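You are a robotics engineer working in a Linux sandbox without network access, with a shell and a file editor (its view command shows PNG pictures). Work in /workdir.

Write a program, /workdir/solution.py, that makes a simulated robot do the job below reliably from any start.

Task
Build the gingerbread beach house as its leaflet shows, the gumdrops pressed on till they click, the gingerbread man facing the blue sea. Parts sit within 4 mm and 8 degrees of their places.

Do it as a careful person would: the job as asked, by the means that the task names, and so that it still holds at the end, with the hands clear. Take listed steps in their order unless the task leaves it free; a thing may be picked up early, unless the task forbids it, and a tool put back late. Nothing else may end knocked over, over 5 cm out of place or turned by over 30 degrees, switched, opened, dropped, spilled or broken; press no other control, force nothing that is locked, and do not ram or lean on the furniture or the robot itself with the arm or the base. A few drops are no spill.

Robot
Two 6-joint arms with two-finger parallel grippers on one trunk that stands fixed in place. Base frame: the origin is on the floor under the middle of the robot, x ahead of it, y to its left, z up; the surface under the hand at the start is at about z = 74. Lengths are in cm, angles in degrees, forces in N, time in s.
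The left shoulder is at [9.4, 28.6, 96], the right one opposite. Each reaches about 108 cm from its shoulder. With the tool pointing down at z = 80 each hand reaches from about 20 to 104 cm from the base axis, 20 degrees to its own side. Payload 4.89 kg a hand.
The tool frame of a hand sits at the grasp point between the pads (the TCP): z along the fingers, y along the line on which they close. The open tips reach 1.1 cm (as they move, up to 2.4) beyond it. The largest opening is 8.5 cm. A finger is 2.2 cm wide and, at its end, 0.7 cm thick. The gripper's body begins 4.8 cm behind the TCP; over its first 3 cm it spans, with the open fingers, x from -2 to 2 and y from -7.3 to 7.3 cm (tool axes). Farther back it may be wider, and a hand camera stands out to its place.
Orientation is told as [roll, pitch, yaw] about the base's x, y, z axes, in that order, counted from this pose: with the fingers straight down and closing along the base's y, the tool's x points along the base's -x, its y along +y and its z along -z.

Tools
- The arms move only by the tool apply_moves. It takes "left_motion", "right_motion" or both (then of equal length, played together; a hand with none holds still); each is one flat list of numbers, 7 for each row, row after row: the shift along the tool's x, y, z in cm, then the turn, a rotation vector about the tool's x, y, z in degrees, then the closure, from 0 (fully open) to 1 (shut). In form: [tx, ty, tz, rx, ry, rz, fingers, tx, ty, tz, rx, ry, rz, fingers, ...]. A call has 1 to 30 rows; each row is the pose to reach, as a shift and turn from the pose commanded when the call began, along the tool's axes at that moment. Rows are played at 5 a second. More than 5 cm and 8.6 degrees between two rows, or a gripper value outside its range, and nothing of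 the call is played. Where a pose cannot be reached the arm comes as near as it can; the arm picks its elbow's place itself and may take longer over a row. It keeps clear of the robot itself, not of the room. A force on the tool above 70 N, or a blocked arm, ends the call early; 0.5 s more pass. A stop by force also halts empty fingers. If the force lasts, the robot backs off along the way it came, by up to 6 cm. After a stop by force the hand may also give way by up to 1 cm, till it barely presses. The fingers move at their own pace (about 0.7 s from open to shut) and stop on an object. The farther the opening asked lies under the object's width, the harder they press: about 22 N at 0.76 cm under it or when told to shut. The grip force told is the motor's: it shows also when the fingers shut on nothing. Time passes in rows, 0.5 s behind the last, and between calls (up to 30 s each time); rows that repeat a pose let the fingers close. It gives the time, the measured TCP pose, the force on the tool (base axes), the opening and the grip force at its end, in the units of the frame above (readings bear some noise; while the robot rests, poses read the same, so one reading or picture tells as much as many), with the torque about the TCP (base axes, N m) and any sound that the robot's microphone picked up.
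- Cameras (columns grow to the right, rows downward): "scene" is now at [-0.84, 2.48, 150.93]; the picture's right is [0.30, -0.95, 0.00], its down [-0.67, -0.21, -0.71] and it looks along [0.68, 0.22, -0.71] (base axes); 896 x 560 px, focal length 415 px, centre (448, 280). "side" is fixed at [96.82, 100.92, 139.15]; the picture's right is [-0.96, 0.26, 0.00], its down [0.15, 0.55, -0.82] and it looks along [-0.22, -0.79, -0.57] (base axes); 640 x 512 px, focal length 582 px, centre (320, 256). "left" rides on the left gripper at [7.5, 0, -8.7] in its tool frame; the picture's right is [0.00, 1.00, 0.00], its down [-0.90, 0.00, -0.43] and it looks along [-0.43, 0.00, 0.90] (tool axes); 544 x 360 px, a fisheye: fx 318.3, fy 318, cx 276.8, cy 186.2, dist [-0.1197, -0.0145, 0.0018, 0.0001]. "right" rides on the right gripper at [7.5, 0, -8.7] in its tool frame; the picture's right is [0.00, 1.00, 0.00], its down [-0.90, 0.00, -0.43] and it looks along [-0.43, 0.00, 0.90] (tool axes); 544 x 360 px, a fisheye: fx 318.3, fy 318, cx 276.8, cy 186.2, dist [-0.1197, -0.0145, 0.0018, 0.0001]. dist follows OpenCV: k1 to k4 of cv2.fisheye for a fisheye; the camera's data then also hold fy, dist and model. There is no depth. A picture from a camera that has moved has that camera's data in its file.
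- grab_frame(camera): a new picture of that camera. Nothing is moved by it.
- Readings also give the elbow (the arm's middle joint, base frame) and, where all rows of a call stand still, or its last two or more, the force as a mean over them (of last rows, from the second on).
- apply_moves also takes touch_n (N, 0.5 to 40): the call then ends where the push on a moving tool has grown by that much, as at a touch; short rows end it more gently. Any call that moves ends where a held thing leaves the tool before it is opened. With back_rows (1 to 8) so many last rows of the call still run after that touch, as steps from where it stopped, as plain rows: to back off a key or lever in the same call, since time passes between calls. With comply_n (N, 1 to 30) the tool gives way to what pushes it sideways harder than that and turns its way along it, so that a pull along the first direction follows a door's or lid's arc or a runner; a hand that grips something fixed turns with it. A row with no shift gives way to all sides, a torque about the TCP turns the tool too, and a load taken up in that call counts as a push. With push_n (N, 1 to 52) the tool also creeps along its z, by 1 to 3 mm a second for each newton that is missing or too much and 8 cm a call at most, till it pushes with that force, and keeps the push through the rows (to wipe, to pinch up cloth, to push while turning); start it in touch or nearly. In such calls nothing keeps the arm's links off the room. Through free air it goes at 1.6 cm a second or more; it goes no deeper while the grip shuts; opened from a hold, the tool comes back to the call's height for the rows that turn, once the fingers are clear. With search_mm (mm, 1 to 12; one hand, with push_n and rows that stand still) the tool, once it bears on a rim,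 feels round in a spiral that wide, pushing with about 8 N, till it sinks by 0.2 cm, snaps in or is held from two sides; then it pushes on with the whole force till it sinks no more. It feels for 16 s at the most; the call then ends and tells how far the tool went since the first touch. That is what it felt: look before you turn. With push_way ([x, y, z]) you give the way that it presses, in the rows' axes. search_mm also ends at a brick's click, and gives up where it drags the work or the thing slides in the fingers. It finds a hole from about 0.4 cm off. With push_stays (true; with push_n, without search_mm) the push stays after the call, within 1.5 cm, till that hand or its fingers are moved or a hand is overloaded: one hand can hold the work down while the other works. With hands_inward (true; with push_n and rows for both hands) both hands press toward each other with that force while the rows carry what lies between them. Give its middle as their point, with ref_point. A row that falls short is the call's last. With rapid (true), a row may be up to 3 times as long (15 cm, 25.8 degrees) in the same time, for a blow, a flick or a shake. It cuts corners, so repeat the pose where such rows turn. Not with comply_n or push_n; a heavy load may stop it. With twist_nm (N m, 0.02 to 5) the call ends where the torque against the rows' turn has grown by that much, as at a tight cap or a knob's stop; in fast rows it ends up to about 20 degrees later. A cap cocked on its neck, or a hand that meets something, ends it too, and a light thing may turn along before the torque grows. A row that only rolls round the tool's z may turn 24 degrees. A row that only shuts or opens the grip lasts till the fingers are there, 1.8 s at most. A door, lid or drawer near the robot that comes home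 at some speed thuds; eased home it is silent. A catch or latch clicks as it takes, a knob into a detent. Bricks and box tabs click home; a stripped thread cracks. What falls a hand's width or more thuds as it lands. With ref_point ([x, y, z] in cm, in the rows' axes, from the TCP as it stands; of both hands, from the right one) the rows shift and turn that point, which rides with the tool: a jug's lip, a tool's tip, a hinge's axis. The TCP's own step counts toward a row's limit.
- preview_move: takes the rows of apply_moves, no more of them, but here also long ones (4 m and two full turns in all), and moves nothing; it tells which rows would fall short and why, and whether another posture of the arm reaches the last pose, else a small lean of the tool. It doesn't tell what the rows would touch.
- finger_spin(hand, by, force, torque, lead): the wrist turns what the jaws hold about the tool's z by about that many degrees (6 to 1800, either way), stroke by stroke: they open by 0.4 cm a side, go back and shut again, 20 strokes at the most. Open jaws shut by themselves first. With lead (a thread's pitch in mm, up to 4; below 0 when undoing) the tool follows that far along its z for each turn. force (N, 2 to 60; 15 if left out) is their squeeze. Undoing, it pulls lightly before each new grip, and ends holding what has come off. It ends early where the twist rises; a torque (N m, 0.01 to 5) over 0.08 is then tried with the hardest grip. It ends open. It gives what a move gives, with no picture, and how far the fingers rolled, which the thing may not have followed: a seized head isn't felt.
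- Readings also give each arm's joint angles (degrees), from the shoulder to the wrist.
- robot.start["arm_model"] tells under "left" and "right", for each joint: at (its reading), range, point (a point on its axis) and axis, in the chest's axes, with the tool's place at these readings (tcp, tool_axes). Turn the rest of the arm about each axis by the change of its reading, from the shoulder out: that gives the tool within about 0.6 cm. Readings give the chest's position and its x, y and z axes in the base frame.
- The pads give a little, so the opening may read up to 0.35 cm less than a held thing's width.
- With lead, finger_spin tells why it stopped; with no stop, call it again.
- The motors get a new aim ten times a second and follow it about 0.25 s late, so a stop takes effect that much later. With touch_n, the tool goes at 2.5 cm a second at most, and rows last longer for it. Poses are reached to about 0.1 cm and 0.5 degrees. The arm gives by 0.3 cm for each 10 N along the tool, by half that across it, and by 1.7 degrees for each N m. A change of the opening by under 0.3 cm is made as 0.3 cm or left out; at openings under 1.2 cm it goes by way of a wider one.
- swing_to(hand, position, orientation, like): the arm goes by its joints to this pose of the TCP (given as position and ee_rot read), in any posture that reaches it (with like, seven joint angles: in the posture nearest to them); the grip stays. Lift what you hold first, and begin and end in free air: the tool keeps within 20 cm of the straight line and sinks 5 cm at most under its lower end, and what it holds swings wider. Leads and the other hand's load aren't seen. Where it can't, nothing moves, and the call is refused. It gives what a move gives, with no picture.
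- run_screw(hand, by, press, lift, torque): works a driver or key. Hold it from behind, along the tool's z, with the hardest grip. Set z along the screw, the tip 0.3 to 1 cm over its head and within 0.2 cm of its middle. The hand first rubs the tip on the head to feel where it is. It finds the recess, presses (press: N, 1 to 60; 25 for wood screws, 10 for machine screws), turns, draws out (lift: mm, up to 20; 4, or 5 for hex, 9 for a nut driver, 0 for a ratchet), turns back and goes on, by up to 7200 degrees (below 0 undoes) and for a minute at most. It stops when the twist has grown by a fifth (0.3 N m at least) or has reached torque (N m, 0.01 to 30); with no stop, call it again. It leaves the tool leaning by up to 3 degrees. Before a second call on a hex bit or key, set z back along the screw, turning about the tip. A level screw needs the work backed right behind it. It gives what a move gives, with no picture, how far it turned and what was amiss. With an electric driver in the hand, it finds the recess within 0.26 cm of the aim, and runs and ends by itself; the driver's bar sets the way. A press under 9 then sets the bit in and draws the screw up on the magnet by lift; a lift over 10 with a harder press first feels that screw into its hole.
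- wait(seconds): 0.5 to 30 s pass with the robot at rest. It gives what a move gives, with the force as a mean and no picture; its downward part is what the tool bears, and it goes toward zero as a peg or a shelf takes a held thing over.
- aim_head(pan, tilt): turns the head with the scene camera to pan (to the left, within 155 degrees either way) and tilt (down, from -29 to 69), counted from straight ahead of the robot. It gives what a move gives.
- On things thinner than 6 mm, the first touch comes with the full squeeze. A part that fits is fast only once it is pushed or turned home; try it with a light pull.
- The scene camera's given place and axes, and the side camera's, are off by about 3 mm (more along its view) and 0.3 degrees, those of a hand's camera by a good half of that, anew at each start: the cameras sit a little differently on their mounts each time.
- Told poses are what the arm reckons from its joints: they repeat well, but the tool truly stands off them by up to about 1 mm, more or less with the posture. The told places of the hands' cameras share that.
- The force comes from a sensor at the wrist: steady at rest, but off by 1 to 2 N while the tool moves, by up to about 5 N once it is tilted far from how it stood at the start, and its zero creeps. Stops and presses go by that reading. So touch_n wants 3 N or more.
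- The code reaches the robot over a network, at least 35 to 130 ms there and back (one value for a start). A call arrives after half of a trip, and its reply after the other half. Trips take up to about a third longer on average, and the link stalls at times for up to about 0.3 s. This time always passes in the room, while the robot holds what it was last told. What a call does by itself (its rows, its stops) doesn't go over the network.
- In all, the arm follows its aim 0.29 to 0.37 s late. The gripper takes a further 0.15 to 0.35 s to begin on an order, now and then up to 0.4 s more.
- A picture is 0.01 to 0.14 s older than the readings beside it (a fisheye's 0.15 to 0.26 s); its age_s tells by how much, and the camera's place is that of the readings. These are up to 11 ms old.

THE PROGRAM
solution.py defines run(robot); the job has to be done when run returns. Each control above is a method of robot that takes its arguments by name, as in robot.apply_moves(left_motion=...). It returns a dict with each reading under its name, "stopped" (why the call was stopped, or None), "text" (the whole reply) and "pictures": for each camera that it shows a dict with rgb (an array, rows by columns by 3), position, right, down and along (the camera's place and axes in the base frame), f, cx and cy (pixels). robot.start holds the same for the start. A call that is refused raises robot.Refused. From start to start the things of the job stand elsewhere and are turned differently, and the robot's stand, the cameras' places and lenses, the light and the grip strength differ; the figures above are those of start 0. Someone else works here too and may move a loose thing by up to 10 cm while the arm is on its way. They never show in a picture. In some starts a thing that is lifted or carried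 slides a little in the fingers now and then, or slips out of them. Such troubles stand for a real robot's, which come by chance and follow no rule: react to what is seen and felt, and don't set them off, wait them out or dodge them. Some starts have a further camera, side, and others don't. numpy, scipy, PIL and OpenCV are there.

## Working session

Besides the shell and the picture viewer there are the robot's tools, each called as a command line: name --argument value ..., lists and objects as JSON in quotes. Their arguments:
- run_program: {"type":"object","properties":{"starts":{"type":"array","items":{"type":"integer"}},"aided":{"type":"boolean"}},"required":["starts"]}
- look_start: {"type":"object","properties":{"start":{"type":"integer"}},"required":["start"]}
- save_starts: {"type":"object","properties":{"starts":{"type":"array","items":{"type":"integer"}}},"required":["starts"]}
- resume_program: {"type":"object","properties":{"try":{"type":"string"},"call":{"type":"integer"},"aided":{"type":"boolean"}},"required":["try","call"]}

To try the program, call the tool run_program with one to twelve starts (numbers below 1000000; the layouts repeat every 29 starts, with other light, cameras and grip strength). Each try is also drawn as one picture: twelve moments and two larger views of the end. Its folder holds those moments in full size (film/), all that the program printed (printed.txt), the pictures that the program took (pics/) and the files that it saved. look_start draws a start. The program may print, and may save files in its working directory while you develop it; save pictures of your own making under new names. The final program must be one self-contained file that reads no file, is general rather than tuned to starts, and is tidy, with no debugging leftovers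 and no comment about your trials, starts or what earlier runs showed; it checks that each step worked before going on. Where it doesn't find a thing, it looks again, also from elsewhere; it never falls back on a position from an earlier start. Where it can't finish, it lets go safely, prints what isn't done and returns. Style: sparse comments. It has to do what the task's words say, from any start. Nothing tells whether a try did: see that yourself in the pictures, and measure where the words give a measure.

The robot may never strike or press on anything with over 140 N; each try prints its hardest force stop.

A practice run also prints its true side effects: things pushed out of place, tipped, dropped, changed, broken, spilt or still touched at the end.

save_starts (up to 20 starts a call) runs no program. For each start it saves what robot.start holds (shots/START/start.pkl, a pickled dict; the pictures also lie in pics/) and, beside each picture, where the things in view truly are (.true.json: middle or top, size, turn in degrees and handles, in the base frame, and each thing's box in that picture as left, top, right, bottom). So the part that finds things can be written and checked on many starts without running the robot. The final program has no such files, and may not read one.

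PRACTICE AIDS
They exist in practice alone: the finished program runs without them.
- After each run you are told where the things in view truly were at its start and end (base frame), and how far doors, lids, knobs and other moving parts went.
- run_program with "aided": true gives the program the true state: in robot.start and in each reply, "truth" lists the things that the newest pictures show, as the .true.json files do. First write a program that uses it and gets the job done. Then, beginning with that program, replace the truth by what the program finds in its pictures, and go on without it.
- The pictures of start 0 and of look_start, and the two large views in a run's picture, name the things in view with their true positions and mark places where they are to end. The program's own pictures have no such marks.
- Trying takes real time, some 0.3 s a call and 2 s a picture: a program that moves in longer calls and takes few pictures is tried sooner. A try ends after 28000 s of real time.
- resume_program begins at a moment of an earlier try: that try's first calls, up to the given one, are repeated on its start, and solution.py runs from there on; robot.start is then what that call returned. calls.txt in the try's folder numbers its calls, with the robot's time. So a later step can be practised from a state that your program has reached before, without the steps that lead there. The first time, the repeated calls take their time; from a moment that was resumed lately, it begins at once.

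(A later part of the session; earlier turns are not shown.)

```bash
cd /workdir && cat build.py && wc -l src/*.py && cat src/00_geom.py src/10_models.py
```

```text
import sys,glob
# usage: build.py [extra files...]; 'upto=NN' limits the modules
upto=99;extra=[];out='solution.py'
for a in sys.argv[1:]:
    if a.startswith('upto='): upto=int(a[5:])
    elif a.startswith('out='): out=a[4:]
    else: extra.append(a)
fs=[f for f in sorted(glob.glob('src/[0-9]*.py')) if int(f[4:6])<=upto]
open(out,'w').write((''.join(open(f).read() for f in fs+extra)).rstrip()+'\n')
    84 src/00_geom.py
   249 src/10_models.py
   176 src/20_motion.py
   432 src/30_vision.py
   170 src/40_plan.py
   346 src/50_task.py
   499 src/60_build.py
  1956 total
"""Builds the gingerbread beach house with the left arm, guided by that hand's camera."""
import copy
import itertools
from collections import Counter
from contextlib import suppress

import cv2
import numpy as np
from scipy import ndimage
from scipy.spatial import cKDTree
from scipy.spatial.transform import Rotation


class Setback(Exception):
    """Something went wrong that a new try may put right."""


class Trouble(Exception):
    """The job cannot go on."""


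# ---------------------------------------------------------------- geometry (cm, degrees, 4x4 poses)

UP = np.array([0.0, 0.0, 1.0])
DOWNWARD = np.diag([-1.0, 1.0, -1.0, 1.0])


def frame(at=(0, 0, 0), yaw=0.0, pitch=0.0, roll=0.0):
    pose = np.eye(4)
    pose[:3, :3] = Rotation.from_euler("xyz", [roll, pitch, yaw], degrees=True).as_matrix()
    pose[:3, 3] = at
    return pose


def twist(vector):
    """The pose of a shift (cm) followed by a rotation vector (radians)."""
    pose = np.eye(4)
    pose[:3, :3] = Rotation.from_rotvec(vector[3:6]).as_matrix()
    pose[:3, 3] = vector[:3]
    return pose


def inverse(pose):
    return np.linalg.inv(pose)


def apply(pose, points):
    return np.asarray(points) @ pose[:3, :3].T + pose[:3, 3]


def shifted(pose, by):
    pose = pose.copy()
    pose[:3, 3] += by
    return pose


def unit(vectors):
    return vectors / np.maximum(np.linalg.norm(vectors, axis=-1, keepdims=True), 1e-9)


def rotation_vector(pose):
    return Rotation.from_matrix(pose[:3, :3]).as_rotvec(degrees=True)


def difference(a, b):
    """Distance and angle between two poses."""
    step = inverse(a) @ b
    return np.linalg.norm(step[:3, 3]), np.linalg.norm(rotation_vector(step))


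def heading(pose):
    return np.degrees(np.arctan2(pose[1, 0], pose[0, 0]))


def leaning(pose):
    """Angle between the pose's z axis and the vertical line."""
    return np.degrees(np.arccos(min(abs(pose[2, 2]), 1.0)))


def tool(at, yaw, tilt=0.0):
    """A tool pose whose fingers point down, leaning by tilt toward the direction yaw."""
    return frame(at, yaw, -tilt) @ DOWNWARD


# ---------------------------------------------------------------- the kit


class Prism:
    """A solid between two rings of corners."""

    def __init__(self, first, second, colour):
        self.rings = np.array([first, second], float)
        self.colour = colour
        a, b = self.rings
        cap = unit(np.cross(a, np.roll(a, -1, 0)).sum(0))
        if cap @ (b - a).mean(0) < 0:
            self.rings, cap = self.rings[:, ::-1], -cap
        a, b = self.rings
        self.cap = cap
        self.sides = unit(np.cross(np.roll(a, -1, 0) - a, b - a))

    def contour(self, eye, spacing):
        """Points of the outline as seen from eye, with the edge's direction and its outward side."""
        a, b = self.rings
        sides, before = self.sides, np.roll(self.sides, 1, 0)
        front = ((eye - a) * sides).sum(1) > 0
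        edges = [(a, b, sides + before, front != np.roll(front, 1))]
        for ring, cap in ((a, -self.cap), (b, self.cap)):
            edges.append((ring, np.roll(ring, -1, 0), sides + cap, front != ((eye - ring[0]) @ cap > 0)))
        start, end, out = (np.concatenate([edge[i][edge[3]] for edge in edges]) for i in range(3))
        return along_edges(start, end, out, spacing)

    def surface(self, spacing):
        a, b = (along_outline(ring, self.rings[0], spacing) for ring in self.rings)
        levels = np.linspace(0, 1, int(np.linalg.norm(b[0] - a[0]) / spacing) + 2)
        points = [a + (b - a) * level for level in levels]
        across = unit(a[1] - a[0])
        axes = np.array([across, np.cross(self.cap, across)])
        for ring in self.rings:
            flat = (ring - ring.mean(0)) @ axes.T
            grid = itertools.product(*(np.arange(lo, hi, spacing) for lo, hi in zip(flat.min(0), flat.max(0))))
            inside = [p for p in grid if cv2.pointPolygonTest(flat.astype(np.float32), p, True) > 0.1]
            points.append(np.reshape(inside, (-1, 2)) @ axes + ring.mean(0))
        return np.concatenate(points)


class Dome:
    """A convex round solid, from the (radius, height) of its rings."""

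    def __init__(self, profile, colour):
        self.colour = colour
        self.layers = [upright(circle(r), z, top, colour, narrow / r) for (r, z), (narrow, top) in zip(profile, profile[1:])]
        self.corners = np.concatenate([np.insert(circle(r), 2, z, 1) for r, z in profile])

    def contour(self, eye, spacing):
        rays = self.corners - eye
        axes = np.linalg.svd(rays.mean(0)[None])[2]
        flat = rays @ axes[1:].T / (rays @ axes[:1].T)
        ring = self.corners[cv2.convexHull(flat.astype(np.float32), returnPoints=False)[:, 0]]
        return along_edges(ring, np.roll(ring, -1, 0), ring - self.corners.mean(0), 2 * spacing)

    def surface(self, spacing):
        return np.concatenate([layer.surface(spacing) for layer in self.layers])


class Opening:
    """The rim of a hole or slot in a level face, seen from above."""

    colour = "shade"

    def __init__(self, outline, height):
        self.ring = np.insert(outline, 2, height, 1)

    def contour(self, eye, spacing):
        ring = self.ring if unit(eye - self.ring[0])[2] > 0.3 else self.ring[:0]
        ahead = np.roll(ring, -1, 0)
        return along_edges(ring, ahead, np.cross(ahead - ring, UP), spacing)


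def along_edges(start, end, out, spacing):
    counts = np.ceil(np.linalg.norm(end - start, axis=1) / spacing).astype(int)
    edge = np.repeat(np.arange(len(counts)), counts)
    share = (np.arange(len(edge)) - (np.cumsum(counts) - counts)[edge] + 0.5) / counts[edge]
    return start[edge] + (end - start)[edge] * share[:, None], unit(end - start)[edge], out[edge]


def along_outline(ring, gauge, spacing):
    counts = np.ceil(np.linalg.norm(np.roll(gauge, -1, 0) - gauge, axis=1) / spacing).astype(int)
    return np.concatenate([np.linspace(p, q, n, endpoint=False) for p, q, n in zip(ring, np.roll(ring, -1, 0), counts)])


def circle(radius, at=(0, 0), corners=20):
    angles = np.linspace(0, 2 * np.pi, corners, endpoint=False)
    return np.c_[np.cos(angles), np.sin(angles)] * radius + at


def rectangle(length, width, at=(0, 0)):
    return np.array([[1, 1], [-1, 1], [-1, -1], [1, -1]]) * [length / 2, width / 2] + at


def upright(outline, bottom, top, colour, taper=1.0):
    return Prism(np.insert(outline, 2, bottom, 1), np.insert(outline * taper, 2, top, 1), colour)


def cookie(half, colour):
    """A flat cookie in the x-z plane, from the right half of its outline."""
    half = np.array(half, float)
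    outline = np.concatenate([half, (half[half[:, 0] > 0] * [-1, 1])[::-1]])
    return Prism(np.insert(outline, 1, -0.3, 1), np.insert(outline, 1, 0.3, 1), colour)


class Kind:
    """A sort of part: its solids, its symmetry about z (0: round) and how it is gripped.

    widths maps the gripping directions to the width there (None: any direction); the pads
    cover the heights band; squeeze is how far under the width the fingers are sent; stand
    is its origin's height over the mat in the kit; cuts are the heights it is known by.
    Once it has fallen over: spans lists (x, z, yaw, width) for gripping it from above; flank is
    the height at which a round one is gripped to stand it up; wing is the (x, z, tilt) at which
    the other hand holds a flat one meanwhile.
    """

    def __init__(self, name, solids, symmetry, widths, band, squeeze, stand, cuts, openings=(), holder=None,
                 spans=(), flank=None, wing=None):
        self.name, self.solids, self.symmetry = name, solids, symmetry
        self.widths, self.band, self.squeeze = widths, band, squeeze
        self.stand, self.cuts, self.spans, self.flank, self.wing = stand, cuts, spans, flank, wing
        self.holder = None if holder is None else upright(holder, -stand, HOLDER - stand, "white").surface(0.4)
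        self.openings = list(openings)
        self.shapes = solids + self.openings
        self.cloud = np.concatenate([solid.surface(0.4) for solid in solids])
        low, high = self.cloud.min(0), self.cloud.max(0)
        self.middle, self.size, self.top, self.girth = (low + high) / 2, (high - low).max(), high[2], high[1]
        self.tint = STRICTER.get(solids[0].colour, solids[0].colour)

    def rests(self):
        """The ways it can rest on level ground, outside a holder."""
        standing, lying = frame((0, 0, -self.cloud[:, 2].min())), frame((0, 0, self.girth), roll=90) @ frame(-self.middle)
        return [lying] if self.wing else [standing, lying] if self.flank else [standing]

    def eased(self, pose, share):
        """The pose turned by a share of the way to its nearest rest, and set on level ground at the origin."""
        up = pose[2, :3]
        goal = up * [0, 1, 0] if self.wing else up * [1, 1, 0] if self.flank and up[2] <= 0.6 else UP
        goal = pose[:3, :3] @ unit(goal + [0, 1e-4, 0])
        turned = twist(np.r_[0, 0, 0, unit(np.cross(goal, UP)) * np.arccos(min(goal[2], 1.0)) * share]) @ pose
        return shifted(turned, -np.r_[apply(turned, self.middle)[:2], apply(turned, self.cloud)[:, 2].min()])

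    def probes(self, rng):
        """Points, from its middle, just inside and just outside the walls of its main colour, with their weights."""
        walls = [along_edges(ring, np.roll(ring, -1, 0), solid.sides, 0.2)
                 for solid in self.solids if solid.colour == self.solids[0].colour for ring in np.linspace(*solid.rings, 20)[3:-3]]
        points, _, out = (np.concatenate(column) for column in zip(*walls))
        chosen = rng.choice(len(points), 130)
        probes = np.concatenate([points[chosen] + by * out[chosen] for by in (-0.25, 0.4)]) - self.middle
        return probes.T.astype(np.float32), np.repeat([1.0, -0.6], 130) / 130

    def reversed(self, pose):
        """The pose in which its first solid fills the same space the other way up."""
        centre = frame(self.solids[0].rings[:, :, 2].mean() * UP)
        return pose @ centre @ frame(roll=180) @ inverse(centre)


class Step:
    """A step of the leaflet: a part's place on the board and the kind of part that carries it.

    drop is how far over its place the fingers may have to let it go; rim is how far over
    that height the part meets its hole or pin (0: it just rests there).
    """

    def __init__(self, kind, place, base, rim, drop=0.0):
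        self.kind, self.place, self.base, self.rim, self.drop = kind, place, base, rim, drop


def leaves():
    blade = np.array([[0.8, 0.3], [0.8, -0.3], [2.0, -0.8], [3.3, 0.0], [2.0, 0.8]])
    return [upright(blade @ frame(yaw=60 * i)[:2, :2].T, 0, 0.45, "green") for i in range(6)]


def gumdrop(colour):
    solids = [Dome([(0.86, 0), (0.845, 0.92), (0.7, 1.36), (0.41, 1.65)], colour)]
    spans = [(0, z, 0, 1.72) for z in (0.5, 1.1, -0.1)] + [(x, 0.82, 90, 1.65) for x in (0, -0.6, 0.6)]
    return Kind(colour + " gumdrop", solids, 0, {None: 1.75}, (0.25, 1.1), 0.42, 0.0, (0.5,), spans=spans, flank=1.82)


HOLDER, MAT = 1.15, 0.9
STRICTER = {"iced": "brown", "bark": "stripe"}
CORNERS = [(-5.7, 4.5), (-5.7, -4.5), (5.7, 4.5), (5.7, -4.5)]
FLAT = {0: 0.6, 180: 0.6}
STILT = Kind("stilt", [upright(circle(0.7), 0, 4.5, "candy"), upright(circle(0.275), 4.5, 6.0, "white")],
             0, {None: 1.4}, (2.3, 4.5), 0.55, 0.0, (3.2, 4.2), holder=circle(1.0),
             spans=[(0, z, 0, 1.4) for z in (2.3, 1.2, 3.4, 0.2, 4.4)] + [(0, 3.0, 90, 6.0)], flank=4.1)
DECK = Kind("deck", [upright(rectangle(14, 11.6), 0, 0.6, "iced"), upright(rectangle(2.8, 1.6), 0.6, 2.2, "dark")],
            2, {0: 1.6, 180: 1.6, 90: 2.8, 270: 2.8}, (0.85, 2.2), 0.35, 0.0, (0.5, 1.5),
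            [Opening(circle(0.35, at, 12), 0.6) for at in CORNERS]
            + [Opening(rectangle(3.3, 0.68, (0, y)), 0.6) for y in (-2.8, 2.8)])
RED_DROP, GREEN_DROP = gumdrop("red"), gumdrop("green")
GABLE = Kind("gable", [cookie([(1.5, -0.9), (1.6, -0.6), (1.6, 0), (4.6, 0), (4.6, 2.4), (5.1, 4.6), (5.8, 5.3),
                               (5.45, 5.7), (5.05, 5.06), (3.5, 6.15), (3.5, 2.5), (2.85, 2.5), (2.85, 6.0),
                               (2.65, 6.75), (0, 8.6)], "brown")],
             2, FLAT, (5.8, 8.2), 0.45, 1.1, (0.9, 1.9, 3.4, 5.4, 6.9), holder=rectangle(7.0, 2.0),
             spans=[(0, -1.25, 0, 3.2)], wing=(-2.3, 2.8, 75))
WALL = Kind("wall", [cookie([(2.35, 0), (2.45, 0.5), (2.45, 2.5), (3.15, 2.5), (3.15, 0.5), (3.25, 0), (4.2, 0),
                             (4.2, 5.5)], "brown")],
            2, FLAT, (3.4, 5.5), 0.45, 0.0, (3.0, 4.0, 5.0), holder=rectangle(4.2, 2.0),
            spans=[(x, 2.75, 90, 5.5) for x in (0, -0.8, 0.8)], wing=(-2.6, 2.0, 75))
ROOF = Kind("roof", [upright(rectangle(8.8, 5.9), 0, 0.5, "iced"), upright(circle(0.8), 0.5, 1.9, "yellow")],
            2, {None: 1.6}, (0.7, 1.9), 0.36, 0.0, (0.45, 1.3))
RIDGE = Kind("ridge", [Prism(np.insert(circle(0.45), 0, -4.4, 1), np.insert(circle(0.45), 0, 4.4, 1), "mint")],
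             2, {0: 0.9, 180: 0.9}, (-0.38, 0.45), 0.28, 1.3, (0.0,), holder=rectangle(7.0, 1.8))
RIDGE.holder = RIDGE.holder[abs(RIDGE.holder[:, 0]) > 2.2]
TRUNK = Kind("palm trunk", [upright(circle(0.6), 0, 12.2, "bark"), upright(circle(0.275), 12.2, 13.4, "white")],
             0, {None: 1.2}, (8.8, 12.2), 0.42, 0.0, (3.0, 5.0, 8.0, 9.0, 11.0), holder=circle(0.95),
             spans=[(0, z, 0, 1.2) for z in (6, 4, 8, 2, 10, 12)], flank=9.5)
PALM = Kind("palm top", leaves() + [upright(circle(0.87), 0, 1.5, "dark")], 6, {None: 1.7}, (0.65, 1.5), 0.35,
            0.0, (0.4, 1.3), [Opening(circle(0.35, corners=12), 1.5)])
MAN = Kind("gingerbread man", [cookie([(0.8, -0.9), (0.9, 0), (1.55, 0), (1.5, 0.5), (0.9, 2.3), (1.0, 2.7), (1.9, 2.65),
                                       (2.2, 3.0), (2.0, 3.55), (0.65, 3.95), (0.95, 4.4), (0.95, 4.95), (0.55, 5.45),
                                       (0, 5.6)], "iced")],
           1, FLAT, (3.2, 5.4), 0.45, 1.1, (0.9, 1.9, 3.2, 4.7), holder=rectangle(3.6, 1.9),
           spans=[(0, z, 0, 1.9) for z in (5.2, 5.5)], wing=(0.5, 0.5, 105))
SURFBOARD = Kind("surfboard", [cookie([(0.65, 0), (0.85, 1.35), (1.15, 2.85), (1.3, 3.85), (1.2, 4.85), (0.95, 5.85),
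                                       (0.5, 6.85), (0, 7.5)], "blue")],
                 2, FLAT, (4.6, 7.0), 0.45, 0.0, (2.0, 3.0, 4.0, 5.0), holder=rectangle(3.4, 1.9),
                 spans=[(0, z, 0, 2.6) for z in (4.5, 4.0)], wing=(0.5, 0.7, 110))

# The board's frame: under the middle of the house, on the sand; the sea lies toward -y.
PALM_HOLE, MAN_SLOT, SURF_SLOT = (12.6, 2.6), (13.4, -4.4), (9.6, -6.8)
SOCKET, FLOOR, APEX, PITCH = 1.2, 3.9, 12.5, 35.0
SEA = upright(rectangle(24.9, 2.2, (3.75, -8.9)), -1.6, 0, "blue")
BOARD = Kind("board", [upright(rectangle(24.9, 14.6, (3.75, -0.5)), -1.6, 0, "sand"), SEA,
                       upright(rectangle(25.8, 17.7, (3.8, -1.65)), -1.6, -0.8, "white")], 1, {}, None, 0, 1.6, (0.0,),
             [Opening(circle(0.74, at), 0) for at in CORNERS] + [Opening(circle(0.64, PALM_HOLE), 0)]
             + [Opening(rectangle(1.9, 0.68, MAN_SLOT), 0), Opening(rectangle(1.7, 0.68, SURF_SLOT), 0)])


def roof_place(side):
    return frame((0, 0, APEX), 90 * side) @ frame(roll=PITCH) @ frame((0, -3.2, 0))


STEPS = (
    [Step(STILT, frame((*at, -SOCKET)), BOARD, SOCKET) for at in CORNERS]
    + [Step(DECK, frame((0, 0, FLOOR - 0.6)), BOARD, 1.5)]
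    + [Step(RED_DROP if at[1] < 0 else GREEN_DROP, frame((*at, FLOOR)), DECK, 0.6, drop=0.3) for at in CORNERS]
    + [Step(GABLE, frame((0, y, FLOOR)), DECK, 0.9) for y in (2.8, -2.8)]
    + [Step(WALL, frame((x, 0, FLOOR), 90), DECK, 6.6) for x in (-3.2, 3.2)]
    + [Step(ROOF, roof_place(side), DECK, 0) for side in (-1, 1)]
    + [Step(RIDGE, frame((0, 0, APEX + 0.5), 90), DECK, 0, drop=0.65)]
    + [Step(TRUNK, frame((*PALM_HOLE, -SOCKET)), BOARD, SOCKET), Step(PALM, frame((*PALM_HOLE, 11.0), 30), TRUNK, 1.2)]
    + [Step(MAN, frame((*MAN_SLOT, 0)), BOARD, 0.9), Step(SURFBOARD, frame((*SURF_SLOT, -SOCKET)), BOARD, SOCKET)]
)
```

```bash
cd /workdir && cat src/20_motion.py && python3 exp/ends.py 032 | tail -30
```

```text
# ---------------------------------------------------------------- arm and gripper

SHOULDER = np.array([6.0, 42.0, 96.0])
REACH = 81.2
ASIDE, RIGHT_ASIDE = (40, 55, 110), (40, -40, 110)
MEETING, SLANT = frame((56, 10, 104), 25), frame(roll=45)
FULL_OPENING = 8.5


def wrist_links(pose):
    """The left arm's swivel, and its wrist's middle and the link before it as seen from the shoulder."""
    z = pose[:3, 2]
    wrist = pose[:3, 3] - 24.21 * z - SHOULDER
    swivel = np.arctan2(wrist[1], wrist[0]) + np.arcsin(13.39 / max(np.hypot(*wrist[:2]), 14.0))
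    c, s = np.cos(swivel), np.sin(swivel)
    return swivel, wrist, unit(np.array([-z[2] * c, -z[2] * s, z[0] * c + z[1] * s]))


def posture(pose):
    """The left arm's stretch from shoulder to wrist, its swivel and its last joint's angle."""
    swivel, wrist, link = wrist_links(pose)
    rest = wrist - 9.97 * link
    roll = np.arctan2(link @ pose[:3, 1], -link @ pose[:3, 0])
    return np.hypot(rest[0] * np.cos(swivel) + rest[1] * np.sin(swivel), rest[2]), np.degrees(swivel), -np.degrees(roll)


def wrist_room(pose, cloud, level):
    """How far the wrist's housings stay from the points and over the level."""
    swivel, wrist, link = wrist_links(pose)
    left = np.array([-np.sin(swivel), np.cos(swivel), 0])
    centres = SHOULDER + wrist + np.array([along * link for along in (2, -4, -12)]
                                          + [across * left - 9.97 * link for across in (-2, 5, 10, 16)])
    near = cloud[cloud[:, 2] > centres[:, 2].min() - 8]
    return min(np.linalg.norm(near[:, None] - centres, axis=2).min(initial=99), centres[:, 2].min() - level) - 5.0


def reachable(pose, margin=0.0):
    stretch, _, roll = posture(pose)
    return 22 < stretch < REACH - margin and abs(roll) < 168


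def within_reach(pose):
    inward = unit((SHOULDER - pose[:3, 3]) * [1, 1, 0])
    while posture(pose)[0] > REACH:
        pose = shifted(pose, 0.25 * inward)
    return pose


def tool_angles(pose):
    """Yaw, pitch and roll, with the yaw unwound the way the last joint has to go."""
    roll, pitch, yaw = Rotation.from_matrix((pose @ DOWNWARD)[:3, :3]).as_euler("xyz", degrees=True)
    _, swivel, joint = posture(pose)
    return np.array([yaw + 360 * round((swivel + joint - yaw) / 360), pitch, roll])


def between(a, b, step):
    start, end = tool_angles(a), tool_angles(b)
    way = b[:3, 3] - a[:3, 3]
    count = int(max(np.linalg.norm(way) / step, np.linalg.norm(end - start) / 7.0)) + 1
    return [frame(a[:3, 3] + way * t, *(start + (end - start) * t)) @ DOWNWARD for t in np.arange(1, count + 1) / count]


def shortest_way(a, b, step):
    way = inverse(a) @ b
    distance, angle = difference(a, b)
    count = int(max(distance / step, angle / 7.0)) + 1
    return [a @ twist(np.r_[way[:3, 3], np.radians(rotation_vector(way))] * t) for t in np.arange(1, count + 1) / count]


def tip_depth(opening):
    """How far the fingertips stand beyond the TCP."""
    return np.sqrt(5.75 ** 2 - (opening / 2 - 0.57) ** 2) - 3.3


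def gripper_boxes(opening):
    """Boxes round the hand as (x, |y|, z) bounds in the tool frame; the first two are the fingers."""
    tip, gap = tip_depth(opening), opening / 2
    return np.array([
        [(-1.1, gap, tip - 0.6), (1.1, gap + 0.7, tip)],
        [(-1.1, gap, tip - 3.75), (1.1, gap + 1.25, tip - 0.6)],
        [(-1.45, gap, tip - 4.8), (1.45, gap + 2.4, tip - 3.75)],
        [(-1.45, gap, tip - 6.0), (1.45, gap + 3.5, tip - 4.8)],
        [(-1.95, -1, tip - 7.4), (1.95, min(gap + 5.0, 7.7), tip - 6.0)],
        [(-1.95, -1, -10.4), (1.95, min(6.5 + gap / 2, 7.7), tip - 7.4)],
        [(-5.8, -1, -15.0), (3.9, 4.0, -8.2)],
        [(3.9, -1, -12.5), (10.2, 3.0, -7.8)],
        [(-6.5, -1, -31.0), (6.5, 6.5, -15.0)],
    ])


def hand_cloud(pose, opening):
    """Points all through the hand."""
    points = np.concatenate([list(itertools.product(*(np.linspace(a, b, int(b - a) + 2) for a, b in zip(low, high))))
                             for low, high in gripper_boxes(opening)])
    return apply(pose, np.concatenate([points, points * [1, -1, 1]]))


def clearances(pose, opening, cloud):
    """For each of the hand's boxes, its distance from the points; negative where they reach into it."""
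    local = (cloud - pose[:3, 3]).astype(np.float32) @ pose[:3, :3].astype(np.float32)
    x, y, z = local[:, 0], abs(local[:, 1]), local[:, 2]
    near = (y < 9.5) & (x > -8.5) & (x < 12) & (z < 4.5)
    x, y, z = x[near], y[near], z[near]
    rooms = []
    for low, high in gripper_boxes(opening).astype(np.float32):
        slab = (z > low[2] - 2) & (z < high[2] + 2) & (y < high[1] + 2)
        out = np.array([np.maximum(a - v[slab], v[slab] - b) for a, b, v in zip(low, high, (x, y, z))])
        rooms.append((np.linalg.norm(np.maximum(out, 0), axis=0) + np.minimum(out.max(0), 0)).min(initial=2.0))
    return np.array(rooms)


def height_over(pose, opening, level):
    """How far the fingers, and the rest of the hand, stay over a level."""
    boxes = gripper_boxes(opening)
    boxes[:, 0, 1] = -boxes[:, 1, 1]
    lowest = np.minimum(boxes[:, 0] * pose[2, :3], boxes[:, 1] * pose[2, :3]).sum(1) + pose[2, 3] - level
    return lowest[:2].min(), lowest[2:].min()


def fingertips(pose, opening):
    """Points along the edges of both fingertips."""
    ys = np.array([opening / 2, opening / 2 + 0.7])
    return apply(pose, list(itertools.product(np.linspace(-1.1, 1.1, 5), [*ys, *-ys], [tip_depth(opening)])))


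class Hand:
    """Moves one tool through absolute poses and keeps its newest readings."""

    def __init__(self, robot, side):
        self.robot, self.side = robot, side
        self.opening = robot.start[side + "_grip_width"]
        self.heard = ""
        self.read(robot.start)

    def read(self, reply):
        side = self.side
        roll, pitch, yaw = reply[side + "_ee_rot"]
        self.pose = frame(reply[side + "_position"], yaw, pitch, roll) @ DOWNWARD
        self.width, self.squeeze = reply[side + "_grip_width"], reply[side + "_finger_force"]
        self.stopped = reply["stopped"]
        self.heard += str(reply.get("heard", ""))

    def play(self, poses, **options):
        closure = float(np.clip(1 - self.opening / FULL_OPENING, 0, 1))
        rows = []
        for pose in poses:
            step = inverse(self.pose) @ pose
            rows += [*map(float, step[:3, 3]), *map(float, rotation_vector(step)), closure]
        self.read(self.robot.apply_moves(**{self.side + "_motion": rows}, **options))

    def follow(self, poses, **options):
        """Plays the poses; tells whether it got through them without a stop."""
        for first in range(0, len(poses), 30):
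            self.play(poses[first:first + 30], **options)
            if self.stopped:
                return False
        return True

    def move(self, goal, step=4.5, rest=0, **options):
        way = between if self.side == "left" else shortest_way
        return self.follow(way(self.pose, goal, step) + [goal] * rest, **options)

    def grip(self, opening):
        self.opening = opening
        self.play([self.pose] * 3)

    def push_down(self, force, rows=5, **options):
        self.play([self.pose] * rows, push_n=force, push_way=self.downward(), **options)

    def downward(self):
        return [float(x) for x in -self.pose[2, :3]]

    def holds(self):
        return self.squeeze > 2 and self.width > max(self.opening, 0.25)

Traceback (most recent call last):
  File "/workdir/exp/ends.py", line 5, in <module>
    for l in open(r+'/log.txt'):
             ~~~~^^^^^^^^^^^^^^
FileNotFoundError: [Errno 2] No such file or directory: '032/log.txt'
```

```bash
cd /workdir && cat src/30_vision.py
```

```text
# ---------------------------------------------------------------- pictures

SAND, MAT_GREEN = np.array([224.0, 194.0, 124.0]), np.array([90.0, 121.0, 86.0])


def ramp(value, low, high):
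    return np.clip((value - low) / (high - low), 0, 1)


def likeness(rgb, colour):
    """How much (0 to 1) white-balanced pixels look like one of the kit's colours."""
    logs = np.log(rgb + 4)
    warm, yellow = logs[..., 0] - logs[..., 1], logs[..., 1] - logs[..., 2]
    dim = np.log(SAND[0]) - logs.max(-1)
    # In strong light the red channel is the first to clip.
    warm = np.where((dim < 0.3) & (warm > -0.08), np.maximum(warm, np.minimum(yellow / 3, 0.12)), warm)
    red = lambda: ramp(warm - yellow / 2, 0.25, 0.5)
    brown = lambda: ramp(warm, 0.22, 0.32) * ramp(yellow, 0.33, 0.5) * (1 - red())
    white = lambda: ramp(yellow, 0.29, 0.2) * ramp(abs(warm), 0.22, 0.12) * ramp(dim, 1.2, 0.9)
    green = lambda: ramp(warm, -0.4, -0.6) * ramp(yellow, 0.25, 0.4)
    classes = {
        "red": red, "brown": brown, "white": white, "green": green,
        "blue": lambda: ramp(warm, -0.15, -0.35) * ramp(yellow, 0.22, 0.1),
        "yellow": lambda: ramp(yellow - 2 * warm, 0.35, 0.6) * ramp(warm, -0.05, 0.08) * ramp(yellow, 0.65, 0.85),
        "mat": lambda: ramp(warm, -0.08, -0.18) * ramp(yellow, 0.1, 0.2) * (1 - green()),
        "sand": lambda: ramp(abs(warm - 0.14), 0.13, 0.07) * ramp(abs(yellow - 0.42), 0.22, 0.14) * ramp(dim, 0.8, 0.5),
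        "dark": lambda: ramp(warm, 0.0, 0.12) * ramp(yellow - dim / 4, 0.3, 0.15) * ramp(dim, 0.35, 0.6) * (1 - red()),
        "shade": lambda: ramp(dim, 0.0, 1.6),
        "candy": lambda: ramp(warm, -0.18, -0.08) * ramp(yellow - np.maximum(warm, 0) / 4, 0.29, 0.2) * ramp(dim, 1.6, 1.3),
        "mint": lambda: np.maximum(green(), ramp(dim, 0.45, 0.3) * ramp(warm, 0.1, 0.04) * ramp(yellow, -0.05, 0.03)),
        "iced": lambda: np.maximum(brown(), ramp(warm, -0.1, 0.0) * ramp(yellow - 1.4 * warm, 0.2, 0.12) * (1 - red())),
        "stripe": lambda: ramp(warm, 0.24, 0.34) * ramp(dim, 0.4, 0.65) * ramp(warm - yellow / 2, 0.7, 0.5),
        "bark": lambda: ramp(warm, 0.13, 0.21) * ramp(yellow + np.maximum(warm - 0.2, 0), 0.36, 0.48) * (1 - red()),
    }
    return classes[colour]().astype(np.float32)


class View:
    """A picture with its camera; usable marks the pixels that show the room, before is an older view from there."""

    def __init__(self, shot, balance=1.0):
        self.shot = shot
        self.rgb, self.maps = (shot["rgb"] * balance).astype(np.float32), {}
        self.told = frame(shot["position"])
        self.told[:3, :3] = Rotation.from_matrix(np.c_[shot["right"], shot["down"], shot["along"]]).as_matrix()
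        self.pose, self.before = self.told, None
        rows, columns = np.indices(self.rgb.shape[:2])
        self.usable = np.ones(rows.shape, np.uint8)
        if "dist" in shot:
            self.usable[np.hypot(columns - shot["cx"], rows - shot["cy"]) > 0.87 * shot["f"]] = 0

    @property
    def eye(self):
        return self.pose[:3, 3]

    def project(self, points):
        shot = self.shot
        local = (points - self.eye) @ self.pose[:3, :3]
        radius = np.maximum(np.hypot(local[..., 0], local[..., 1]), 1e-9)
        angle = np.minimum(np.arctan2(radius, local[..., 2]), 1.4)
        if "dist" in shot:
            reach = angle * np.polyval([*shot["dist"][::-1], 1.0], angle ** 2)
        else:
            reach = np.tan(angle)
        focal = [shot["f"], shot.get("fy", shot["f"])]
        return (local[..., :2] * (reach / radius)[..., None] * focal + [shot["cx"], shot["cy"]]).astype(np.float32)

    def map(self, colour):
        if colour not in self.maps:
            if len(self.maps) > 1:
                self.maps.clear()
            gaps = cv2.getStructuringElement(cv2.MORPH_ELLIPSE, (15, 15) if colour == "stripe" else (1, 1))
            self.maps[colour] = cv2.morphologyEx(likeness(self.rgb, colour), cv2.MORPH_CLOSE, gaps)
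        return self.maps[colour]

    def changed(self, points):
        """How surely (0 to 1) the points look other than they did before."""
        if self.before is None:
            return 1.0
        then, now = (np.log(pick(cv2.blur(view.rgb, (3, 3)), view.project(points)) + 4) for view in (self.before, self))
        return np.maximum(ramp(np.linalg.norm(now - then, axis=2), 0.15, 0.35), 1 - pick(self.before.usable, self.before.project(points)))

    def hide(self, points):
        """Marks what lies behind a convex body as unusable."""
        hull = cv2.convexHull(np.round(self.project(points)).astype(np.int32))
        cv2.fillConvexPoly(self.usable, hull, 0)
        cv2.polylines(self.usable, [hull], True, 0, 5)

    def unblocked(self, target, others):
        """A copy in which the places are unusable where the points others stand before the points target."""
        nearest = cKDTree(self.project(target)).query(self.project(others), distance_upper_bound=25)[1]
        behind = np.append(np.linalg.norm(target - self.eye, axis=1), 0)[nearest]
        return self.without(others[np.linalg.norm(others - self.eye, axis=1) < behind - 0.8], 0.25)

    def without(self, points, radius):
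        """A copy in which balls round the points are unusable."""
        view = copy.copy(self)
        view.usable, sizes = self.usable.copy(), radius * self.shot["f"] / np.linalg.norm(points - self.eye, axis=1)
        for pixel, size in zip(np.round(self.project(points)).astype(int).tolist(), sizes):
            cv2.circle(view.usable, pixel, round(size), 0, -1)
        return view

    def hide_fingers(self, pose, opening):
        for low, high in gripper_boxes(opening)[:5]:
            corners = np.array(list(itertools.product(*(np.linspace(a, b, 3) for a, b in zip(low, high)))))
            corners[:, 1] = np.maximum(corners[:, 1], 0)
            for side in (1, -1):
                self.hide(apply(pose, corners * [1, side, 1]))


def pick(image, pixels):
    """Samples an image at an array of pixel places; zero outside."""
    pixels = pixels if pixels.ndim == 3 else pixels[:, None]
    return cv2.remap(image, pixels[..., 0], pixels[..., 1], cv2.INTER_LINEAR)


def rebalance(views, factors):
    for view in views:
        view.rgb, view.maps = (view.rgb * factors).astype(np.float32), {}
    return factors


def balance_on_mat(views):
    """White-balances the views on the green mat; gives the factors."""
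    samples = np.concatenate([view.rgb[view.map("mat") * view.usable > 0.5] for view in views])
    if not len(samples):
        raise Trouble("the mat with the kit is not in sight")
    return rebalance(views, MAT_GREEN / np.median(samples, axis=0))


def balance_on_sand(views, board):
    """Trims the white balance on the board's sand, only a little since it may be overexposed."""
    sand = apply(board, np.insert(np.mgrid[-3:3:0.5, -3:3:0.5].reshape(2, -1).T, 2, 0, 1))
    seen = np.median([pick(view.rgb, view.project(sand)) for view in views], axis=(0, 1, 2))
    return rebalance(views, np.clip(SAND / (seen + 1e-3), 0.9, 1.09))


def edge_offsets(view, shapes, pose, reach, floor=0.0):
    """Finds the shapes' outlines, above the height floor, within reach (cm) of where they should be.

    Gives the outline points, their outward directions across the line of sight, how far out
    the edge was found, that figure's weight (zero where no edge was found), and whether the
    point tells nothing because both its sides have the shape's colour.
    """
    eye = apply(inverse(pose), view.eye)
    pixel = np.linalg.norm(eye) / view.shot["f"]
    gap = 4
    count = int(reach / pixel * 2) + gap + 2
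    steps = np.arange(-count, count + 1) * pixel / 2
    found = [(np.zeros((0, 3)), np.zeros((0, 3)), np.zeros(0), np.zeros(0), np.zeros(0, bool))]
    for shape in shapes:
        points, along, out = shape.contour(eye, max(0.18, 2.5 * pixel))
        across = unit(np.cross(along, points - eye))
        across *= np.sign((across * out).sum(1))[:, None]
        points, along, across = apply(pose, points), along @ pose[:3, :3].T, across @ pose[:3, :3].T
        if not len(points):
            continue
        lines = points[:, None] + across[:, None] * steps[:, None]
        pixels = [view.project(lines + side * 0.8 * pixel * along[:, None]) for side in (0, -1, 1)]
        rgb = sum(pick(view.rgb, p) for p in pixels) / 3
        usable = ndimage.minimum_filter1d(pick(view.usable, pixels[0]), 2 * gap + 1, axis=1)
        change = np.linalg.norm(ndimage.gaussian_filter1d(rgb, 1.5, axis=1, order=1), axis=2)
        inside = ndimage.uniform_filter1d(likeness(rgb, shape.colour), 3, axis=1)
        blind = np.minimum(inside[:, count - gap], inside[:, count + gap]) > (2 if shape.colour == "shade" else 0.5)
        if shape.colour in STRICTER:
            merged = inside[:, count:].min(1) > 0.5
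            inside[merged] = ndimage.uniform_filter1d(likeness(rgb[merged], STRICTER[shape.colour]), 3, axis=1)
        drop = np.maximum(np.roll(inside, gap, 1) - np.roll(inside, -gap, 1), 0) * usable
        peak = (change >= np.roll(change, 1, 1)) & (change >= np.roll(change, -1, 1)) & (abs(steps) <= reach)
        score = peak * drop * np.minimum(change / 4, 1) * np.exp(-(steps / reach) ** 2)
        best, row = np.clip(score.argmax(1), 1, len(steps) - 2), np.arange(len(points))
        left, top, right = (change[row, best + i] for i in (-1, 0, 1))
        offset = steps[best] + pixel / 4 * (left - right) / np.minimum(left - 2 * top + right, -1e-6)
        weight = ramp(drop[row, best] * np.minimum(top / 4, 1), 0.12, 0.5) * (score[row, best] > 0)
        seen = (usable[:, count] > 0) & (points[:, 2] > floor)
        found.append([column[seen] for column in (points, across, offset, weight / (0.7 * pixel), blind)])
    return tuple(np.concatenate(column) for column in zip(*found))


def motion_rows(points, across, about):
    """How the offsets change with a twist in the axes of the pose about."""
    local, across = apply(inverse(about), points), across @ about[:3, :3]
    return np.c_[across, np.cross(local, across)]


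def robust_solve(rows, offsets, weights, spread, sofar, tolerance):
    """Least squares that sets outliers aside; sofar + the answer stays within about spread."""
    step = np.zeros(len(spread))
    for widen in (4, 2, 1, 1, 1):
        trust = weights / (1 + ((offsets - rows @ step) / (tolerance * widen)) ** 2)
        system = np.r_[rows * trust[:, None], np.diag(1 / spread)]
        step = np.linalg.lstsq(system, np.r_[offsets * trust, -sofar / spread], rcond=None)[0]
    return step


def freedom(shift, turn):
    return np.r_[np.broadcast_to(shift, 3), np.radians(np.broadcast_to(turn, 3))] + 1e-6


def refine(shapes, pose, views, spread, reach=0.8, axes=None, floor=0.0, squash=0.0, telling=0.3):
    """Fits a pose to the outlines in the views; gives it and the share of the outline found.

    spread tells how far it may go along and about the axes (those of the base if not given);
    squash is by what share a grip may have narrowed the thing along their y; at least the
    share telling of the outline counts, even where it lies against its own colour.
    """
    if not views:
        return pose, 0.0
    axes = frame(pose[:3, 3]) if axes is None else axes
    total = np.zeros(8)
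    for near in (reach, reach, reach / 2, reach / 2, 0.25, 0.16, 0.16):
        near = max(near, 0.16)
        narrowed = axes @ np.diag([1, 1 - squash + total[6], 1, 1]) @ inverse(axes) @ pose
        found = [edge_offsets(view, shapes, narrowed, near, floor) for view in views]
        points, across, offsets, weights, blind = (np.concatenate(column) for column in zip(*found))
        stretch = apply(inverse(axes), points)[:, 1] * (across @ axes[:3, 1])
        # The last unknown is how much fatter than its model the thing looks.
        rows = np.c_[motion_rows(points, across, axes), stretch, np.ones(len(points))]
        step = robust_solve(rows, offsets, weights / 3, np.r_[spread, squash + 1e-6, 0.02], np.r_[total[:7], 0], near / 3)
        pose = axes @ twist(step) @ inverse(axes) @ pose
        total += step
    agree = (weights > 0) / (1 + ((offsets - rows @ step) / 0.1) ** 2)
    return pose, agree.sum() / max(np.maximum(agree, ~blind).sum(), telling * len(agree), 12)


def calibrate(board, views):
    """Fits the board's pose and the camera's true seat on the hand to the board's holes."""
    fix, total = np.eye(4), np.zeros(12)
    spread = np.r_[freedom(3, (0.15, 0.15, 10)), freedom(0.25, 0.25)]
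    for near in (0.7, 0.7, 0.4, 0.25, 0.16, 0.16):
        found = []
        for view in views:
            view.pose = view.told @ fix
            points, across, offsets, weights, _ = edge_offsets(view, BOARD.openings, board, near)
            rows = np.c_[motion_rows(points, across, board), -motion_rows(points, across, view.pose)]
            found.append((np.c_[rows, np.ones(len(rows))], offsets, weights))
        rows, offsets, weights = (np.concatenate(column) for column in zip(*found))
        step = robust_solve(rows, offsets, weights / 3, np.r_[spread, 0.05], np.r_[total, 0], near / 2)
        board, fix = board @ twist(step[:6]), fix @ twist(step[6:12])
        total += step[:12]
    for view in views:
        view.pose = view.told @ fix
    return board, fix, np.mean((weights > 0) & (abs(offsets - rows @ step) < 0.09))


class Slices:
    """Level cuts through the room round a place: how much of each colour the views agree on."""

    def __init__(self, views, centre, length, width, cell=0.25):
        self.views, self.centre, self.cell = views, centre, cell
        x, y = np.meshgrid(np.arange(-length / 2, length / 2, cell), np.arange(-width / 2, width / 2, cell))
        self.points = apply(centre, np.dstack([x, y, np.zeros_like(x)]))
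        self.free = np.ones(x.shape, np.uint8)
        self.cuts = {}

    def cut(self, colour, height):
        key = colour, round(height, 1)
        if key not in self.cuts:
            points = self.points * [1, 1, 0] + key[1] * UP
            total, weights = np.zeros((2, *self.free.shape), np.float32)
            for view in self.views:
                pixels = view.project(points)
                weight = pick(view.usable, pixels) * (30 / np.linalg.norm(points - view.eye, axis=2)) ** 4
                total += weight * pick(view.map(colour), pixels) * view.changed(points)
                weights += weight
            self.cuts[key] = total / (weights + 0.02 * weights.max() + 1e-9)
        return self.cuts[key]

    def exclude(self, points, margin=0.6):
        corner = apply(inverse(self.centre), self.points[0, 0])
        cells = np.round((apply(inverse(self.centre), points) - corner)[:, :2] / self.cell).astype(np.int32)
        hull = cv2.convexHull(cells)
        cv2.fillConvexPoly(self.free, hull, 0)
        cv2.polylines(self.free, [hull], True, 0, int(2 * margin / self.cell) + 1)

    def stencils(self, kind, rest, heights):
        """For each cut and colour: where the part at rest should show, and a rim where it should not."""
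        half = int((np.linalg.norm(apply(rest, kind.cloud)[:, :2], axis=1).max() + 1.5) / self.cell)
        clouds = [(solid.colour, apply(rest, solid.surface(0.6 * self.cell))) for solid in kind.solids]
        for height in heights:
            masks = {}
            for colour, cloud in clouds:
                cells = np.round(cloud[abs(cloud[:, 2] - height) < 0.15, :2] / self.cell).astype(int) + half
                if len(cells):
                    masks.setdefault(colour, np.zeros((2 * half + 1,) * 2, bool))[cells[:, 1], cells[:, 0]] = True
            for colour, mask in masks.items():
                mask = ndimage.binary_fill_holes(mask)
                distance = ndimage.distance_transform_edt(~mask) * self.cell
                rim = (distance > 0.2) & (distance < 1.0)
                yield colour, height, (mask / mask.sum() - rim / rim.sum()).astype(np.float32)

    def find(self, kind, rest, count=1):
        """The best matches (score, pose) of a part that rests so, tried at all turns."""
        standing = rest[2, 2] > 0.99
        stencils = list(self.stencils(kind, rest, rest[2, 3] + np.array(kind.cuts) if standing else [apply(rest, kind.middle)[2]]))
        half = len(stencils[0][2]) // 2
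        best, turns = np.zeros((2, *self.free.shape))
        for yaw in np.arange(0, 360 / (kind.symmetry or 72) if standing else 360, 20 * self.cell):
            turn = cv2.getRotationMatrix2D((half, half), -yaw, 1)
            score = self.free * np.mean([
                cv2.filter2D(self.cut(colour, height) ** 2, -1, cv2.warpAffine(stencil, turn, stencil.shape),
                             borderType=cv2.BORDER_CONSTANT) for colour, height, stencil in stencils], axis=0)
            turns[score > best] = yaw
            best = np.maximum(best, score)
        return [(best[cell], frame(self.points[cell] * [1, 1, 0], heading(self.centre) + turns[cell]) @ rest)
                for cell in self.peaks(best, 0.08, count)]

    def matches(self, kind, rests, count):
        """The best (score, pose, floor) for count parts of a kind, with some to spare; rests pairs poses with floors."""
        matches = [(*match, floor) for rest, floor in rests for match in self.find(kind, rest, count + 3)]
        return sorted(matches, key=lambda match: -match[0])[:count + 3 + len(rests) // 2]

    def fill(self, kind, heights, blocked, count):
        """The best matches (score, pose) of a part that may be turned in any way; blocked tells where it cannot be."""
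        rng = np.random.default_rng(0)
        grid = self.points * [1, 1, 0] + heights[:, None, None, None] * UP
        seen = np.array([self.cut(kind.tint, height) for height in heights]) ** 2
        seen[blocked(grid)] = -0.3
        odds = (np.maximum(seen, 0) ** 2 * self.free).ravel().astype(float) + 1e-12
        probes, signs = kind.probes(rng)

        def rate(places, turns, volume):
            if len(places) > 2000:
                return np.r_[rate(places[:2000], turns[:2000], volume), rate(places[2000:], turns[2000:], volume)]
            cells = ((places - grid[0, 0, 0]).astype(np.float32)[..., None] + turns.astype(np.float32) @ probes) / self.cell + 0.5
            return volume.take(np.ravel_multi_index(cells.astype(int).swapaxes(0, 1)[::-1], volume.shape, mode="clip")) @ signs

        places = grid.reshape(-1, 3)[rng.choice(len(odds), 30000, p=odds / odds.sum())]
        turns = Rotation.random(len(places), rng).as_matrix()
        for keep, stride in ((1500, 0.7), (500, 0.4), (200, 0.2), (120, 0.1)):
            volume = ndimage.gaussian_filter(seen, 0.6 * stride / self.cell)
            scores = rate(places, turns, volume)
            best = np.argsort(-scores)[:keep]
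            places, turns, scores = places[best], turns[best], scores[best]
            for _ in range(60):
                steps = rng.normal(0, stride, (keep, 6)) * (rng.random((keep, 6)) < 0.5)
                moved = places + steps[:, :3], Rotation.from_rotvec(steps[:, 3:] / 3).as_matrix() @ turns
                tried = rate(*moved, volume)
                better = tried > scores
                places[better], turns[better], scores[better] = moved[0][better], moved[1][better], tried[better]
        matches, trees = [], []
        for index in np.argsort(-scores):
            pose = frame(places[index])
            pose[:3, :3] = turns[index]
            pose = pose @ frame(-kind.middle)
            if len(matches) < count and all(tree.query(apply(pose, kind.cloud))[0].max() > 0.4 + kind.size / 12 for tree in trees):
                matches.append((scores[index], pose))
                trees.append(cKDTree(apply(pose, kind.cloud)))
        return matches + [(score, kind.reversed(pose)) for score, pose in matches[:4] if not kind.wing]

    def blobs(self, kind, ground, count):
        """The middles of the largest bodies of a kind's colour."""
        heights = ground + np.arange(-0.5, 9, 0.8)
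        mass = np.array([ndimage.gaussian_filter(ramp(self.cut(kind.tint, height), 0.35, 0.8),
                                                 (0.5 + kind.size / 7) / self.cell) for height in heights])
        total = mass.sum(0) * self.free
        log('blobs', [(round(float(total[c]), 2), unkit(self.points[c])[:2].round().tolist()) for c in self.peaks(total, 0.02, 5)])
        return [self.points[cell] * [1, 1, 0] + UP * np.average(heights, weights=mass[:, cell[0], cell[1]] ** 2)
                for cell in self.peaks(total, 0.02, count)]

    def peaks(self, score, least, count):
        cells = np.argwhere((score == ndimage.maximum_filter(score, int(3 / self.cell))) & (score > least))
        return sorted(map(tuple, cells), key=lambda cell: -score[cell])[:count]

    def mat(self, ground):
        """The corners of the green mat."""
        labels, count = ndimage.label(ndimage.binary_opening(self.cut("mat", ground) > 0.5, iterations=2))
        if not count:
            raise Trouble("the mat with the kit is not in sight")
        sizes = np.bincount(labels.ravel())[1:]
        largest = sizes.argmax() + 1
        close = ndimage.distance_transform_edt(labels != largest) * self.cell < 6
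        kept = [label for label in np.unique(labels[close]) if label and sizes[label - 1] * self.cell ** 2 > 10]
        return cv2.boxPoints(cv2.minAreaRect(self.points[np.isin(labels, kept), :2].astype(np.float32)))


def nearest_views(views, point, count):
    seeing = [view for view in views if pick(view.usable, view.project(point[None])).all()]
    return sorted(seeing, key=lambda view: np.linalg.norm(view.eye - point))[:count]


def outside_by(polygon, points):
    """How far points lie outside a convex polygon."""
    along = unit(np.roll(polygon, -1, 0) - polygon)
    normals = along[:, ::-1] * [1, -1]
    normals *= np.sign((normals * (polygon - polygon.mean(0))).sum(1))[:, None]
    return (points[..., :2] @ normals.T - (normals * polygon).sum(1)).max(-1)


def agreement(kind, pose, view, floor):
    """The share of a part's outline that a view confirms; 1 if next to none of it is in sight."""
    if len(edge_offsets(view, kind.shapes, pose, 0.16, floor)[0]) < 15:
        return 1.0
    return refine(kind.shapes, pose, [view], freedom(0, 0), 0.16, floor=floor)[1]


def settle(kind, pose, views, floor):
    """Fits a roughly known part; one in no holder may also lean or lie. Gives (pose, share) pairs, the likelier first."""
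    centre = frame(apply(pose, kind.middle))
    if floor is None:
        pose = refine(kind.shapes, pose, views, freedom(0.5, 8), 0.5, centre, telling=0.7)[0]
        return [refine(kind.shapes, pose, views, freedom(0.5, 8), 0.3, centre, telling=0.7)]
    level = refine(kind.shapes, pose, views, freedom((1, 1, 0.5), (0.1, 0.1, 5)), 0.5, centre, floor, telling=0.45 if floor else 0.7)
    small = kind.size < 2
    if floor or level[1] < 0.1 or (level[1] > 0.72 and not small):
        return [level]
    centre = frame(apply(level[0], kind.middle))
    guesses = [centre @ frame(yaw=yaw) @ frame(pitch=lean) @ frame(yaw=-yaw) @ inverse(centre) @ level[0]
               for lean in ((35, 90, 180) if small else (14,)) for yaw in range(0, 360, 45)]
    for reach in (0.6, 0.3):
        free = max((refine(kind.shapes, guess, views, freedom(1, 15), reach, centre, telling=0.7) for guess in guesses),
                   key=lambda fit: fit[1])
        guesses = [free[0]]
    return [free, level] if free[1] > level[1] + 0.06 else [level, free]


def face_forward(pose, views):
    """The man's pose, turned so that his iced side is toward its -y."""
    x, z = np.meshgrid(np.arange(-0.5, 0.51, 0.1), np.arange(1.5, 5.11, 0.1))
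    icing = []
    for side in (-1, 1):
        points = apply(pose, np.c_[x.ravel(), np.full(x.size, 0.3 * side), z.ravel()])
        shares = []
        for view in views:
            pixels = view.project(points)
            if unit(view.eye - points[0]) @ pose[:3, 1] * side > 0.3 and pick(view.usable, pixels).all():
                shares.append(np.mean(pick(view.map("brown"), pixels) < 0.6))
        icing.append(np.median(shares) if shares else 0.06)
    log('icing', icing)
    return pose if icing[0] >= icing[1] else pose @ frame(yaw=180)
```

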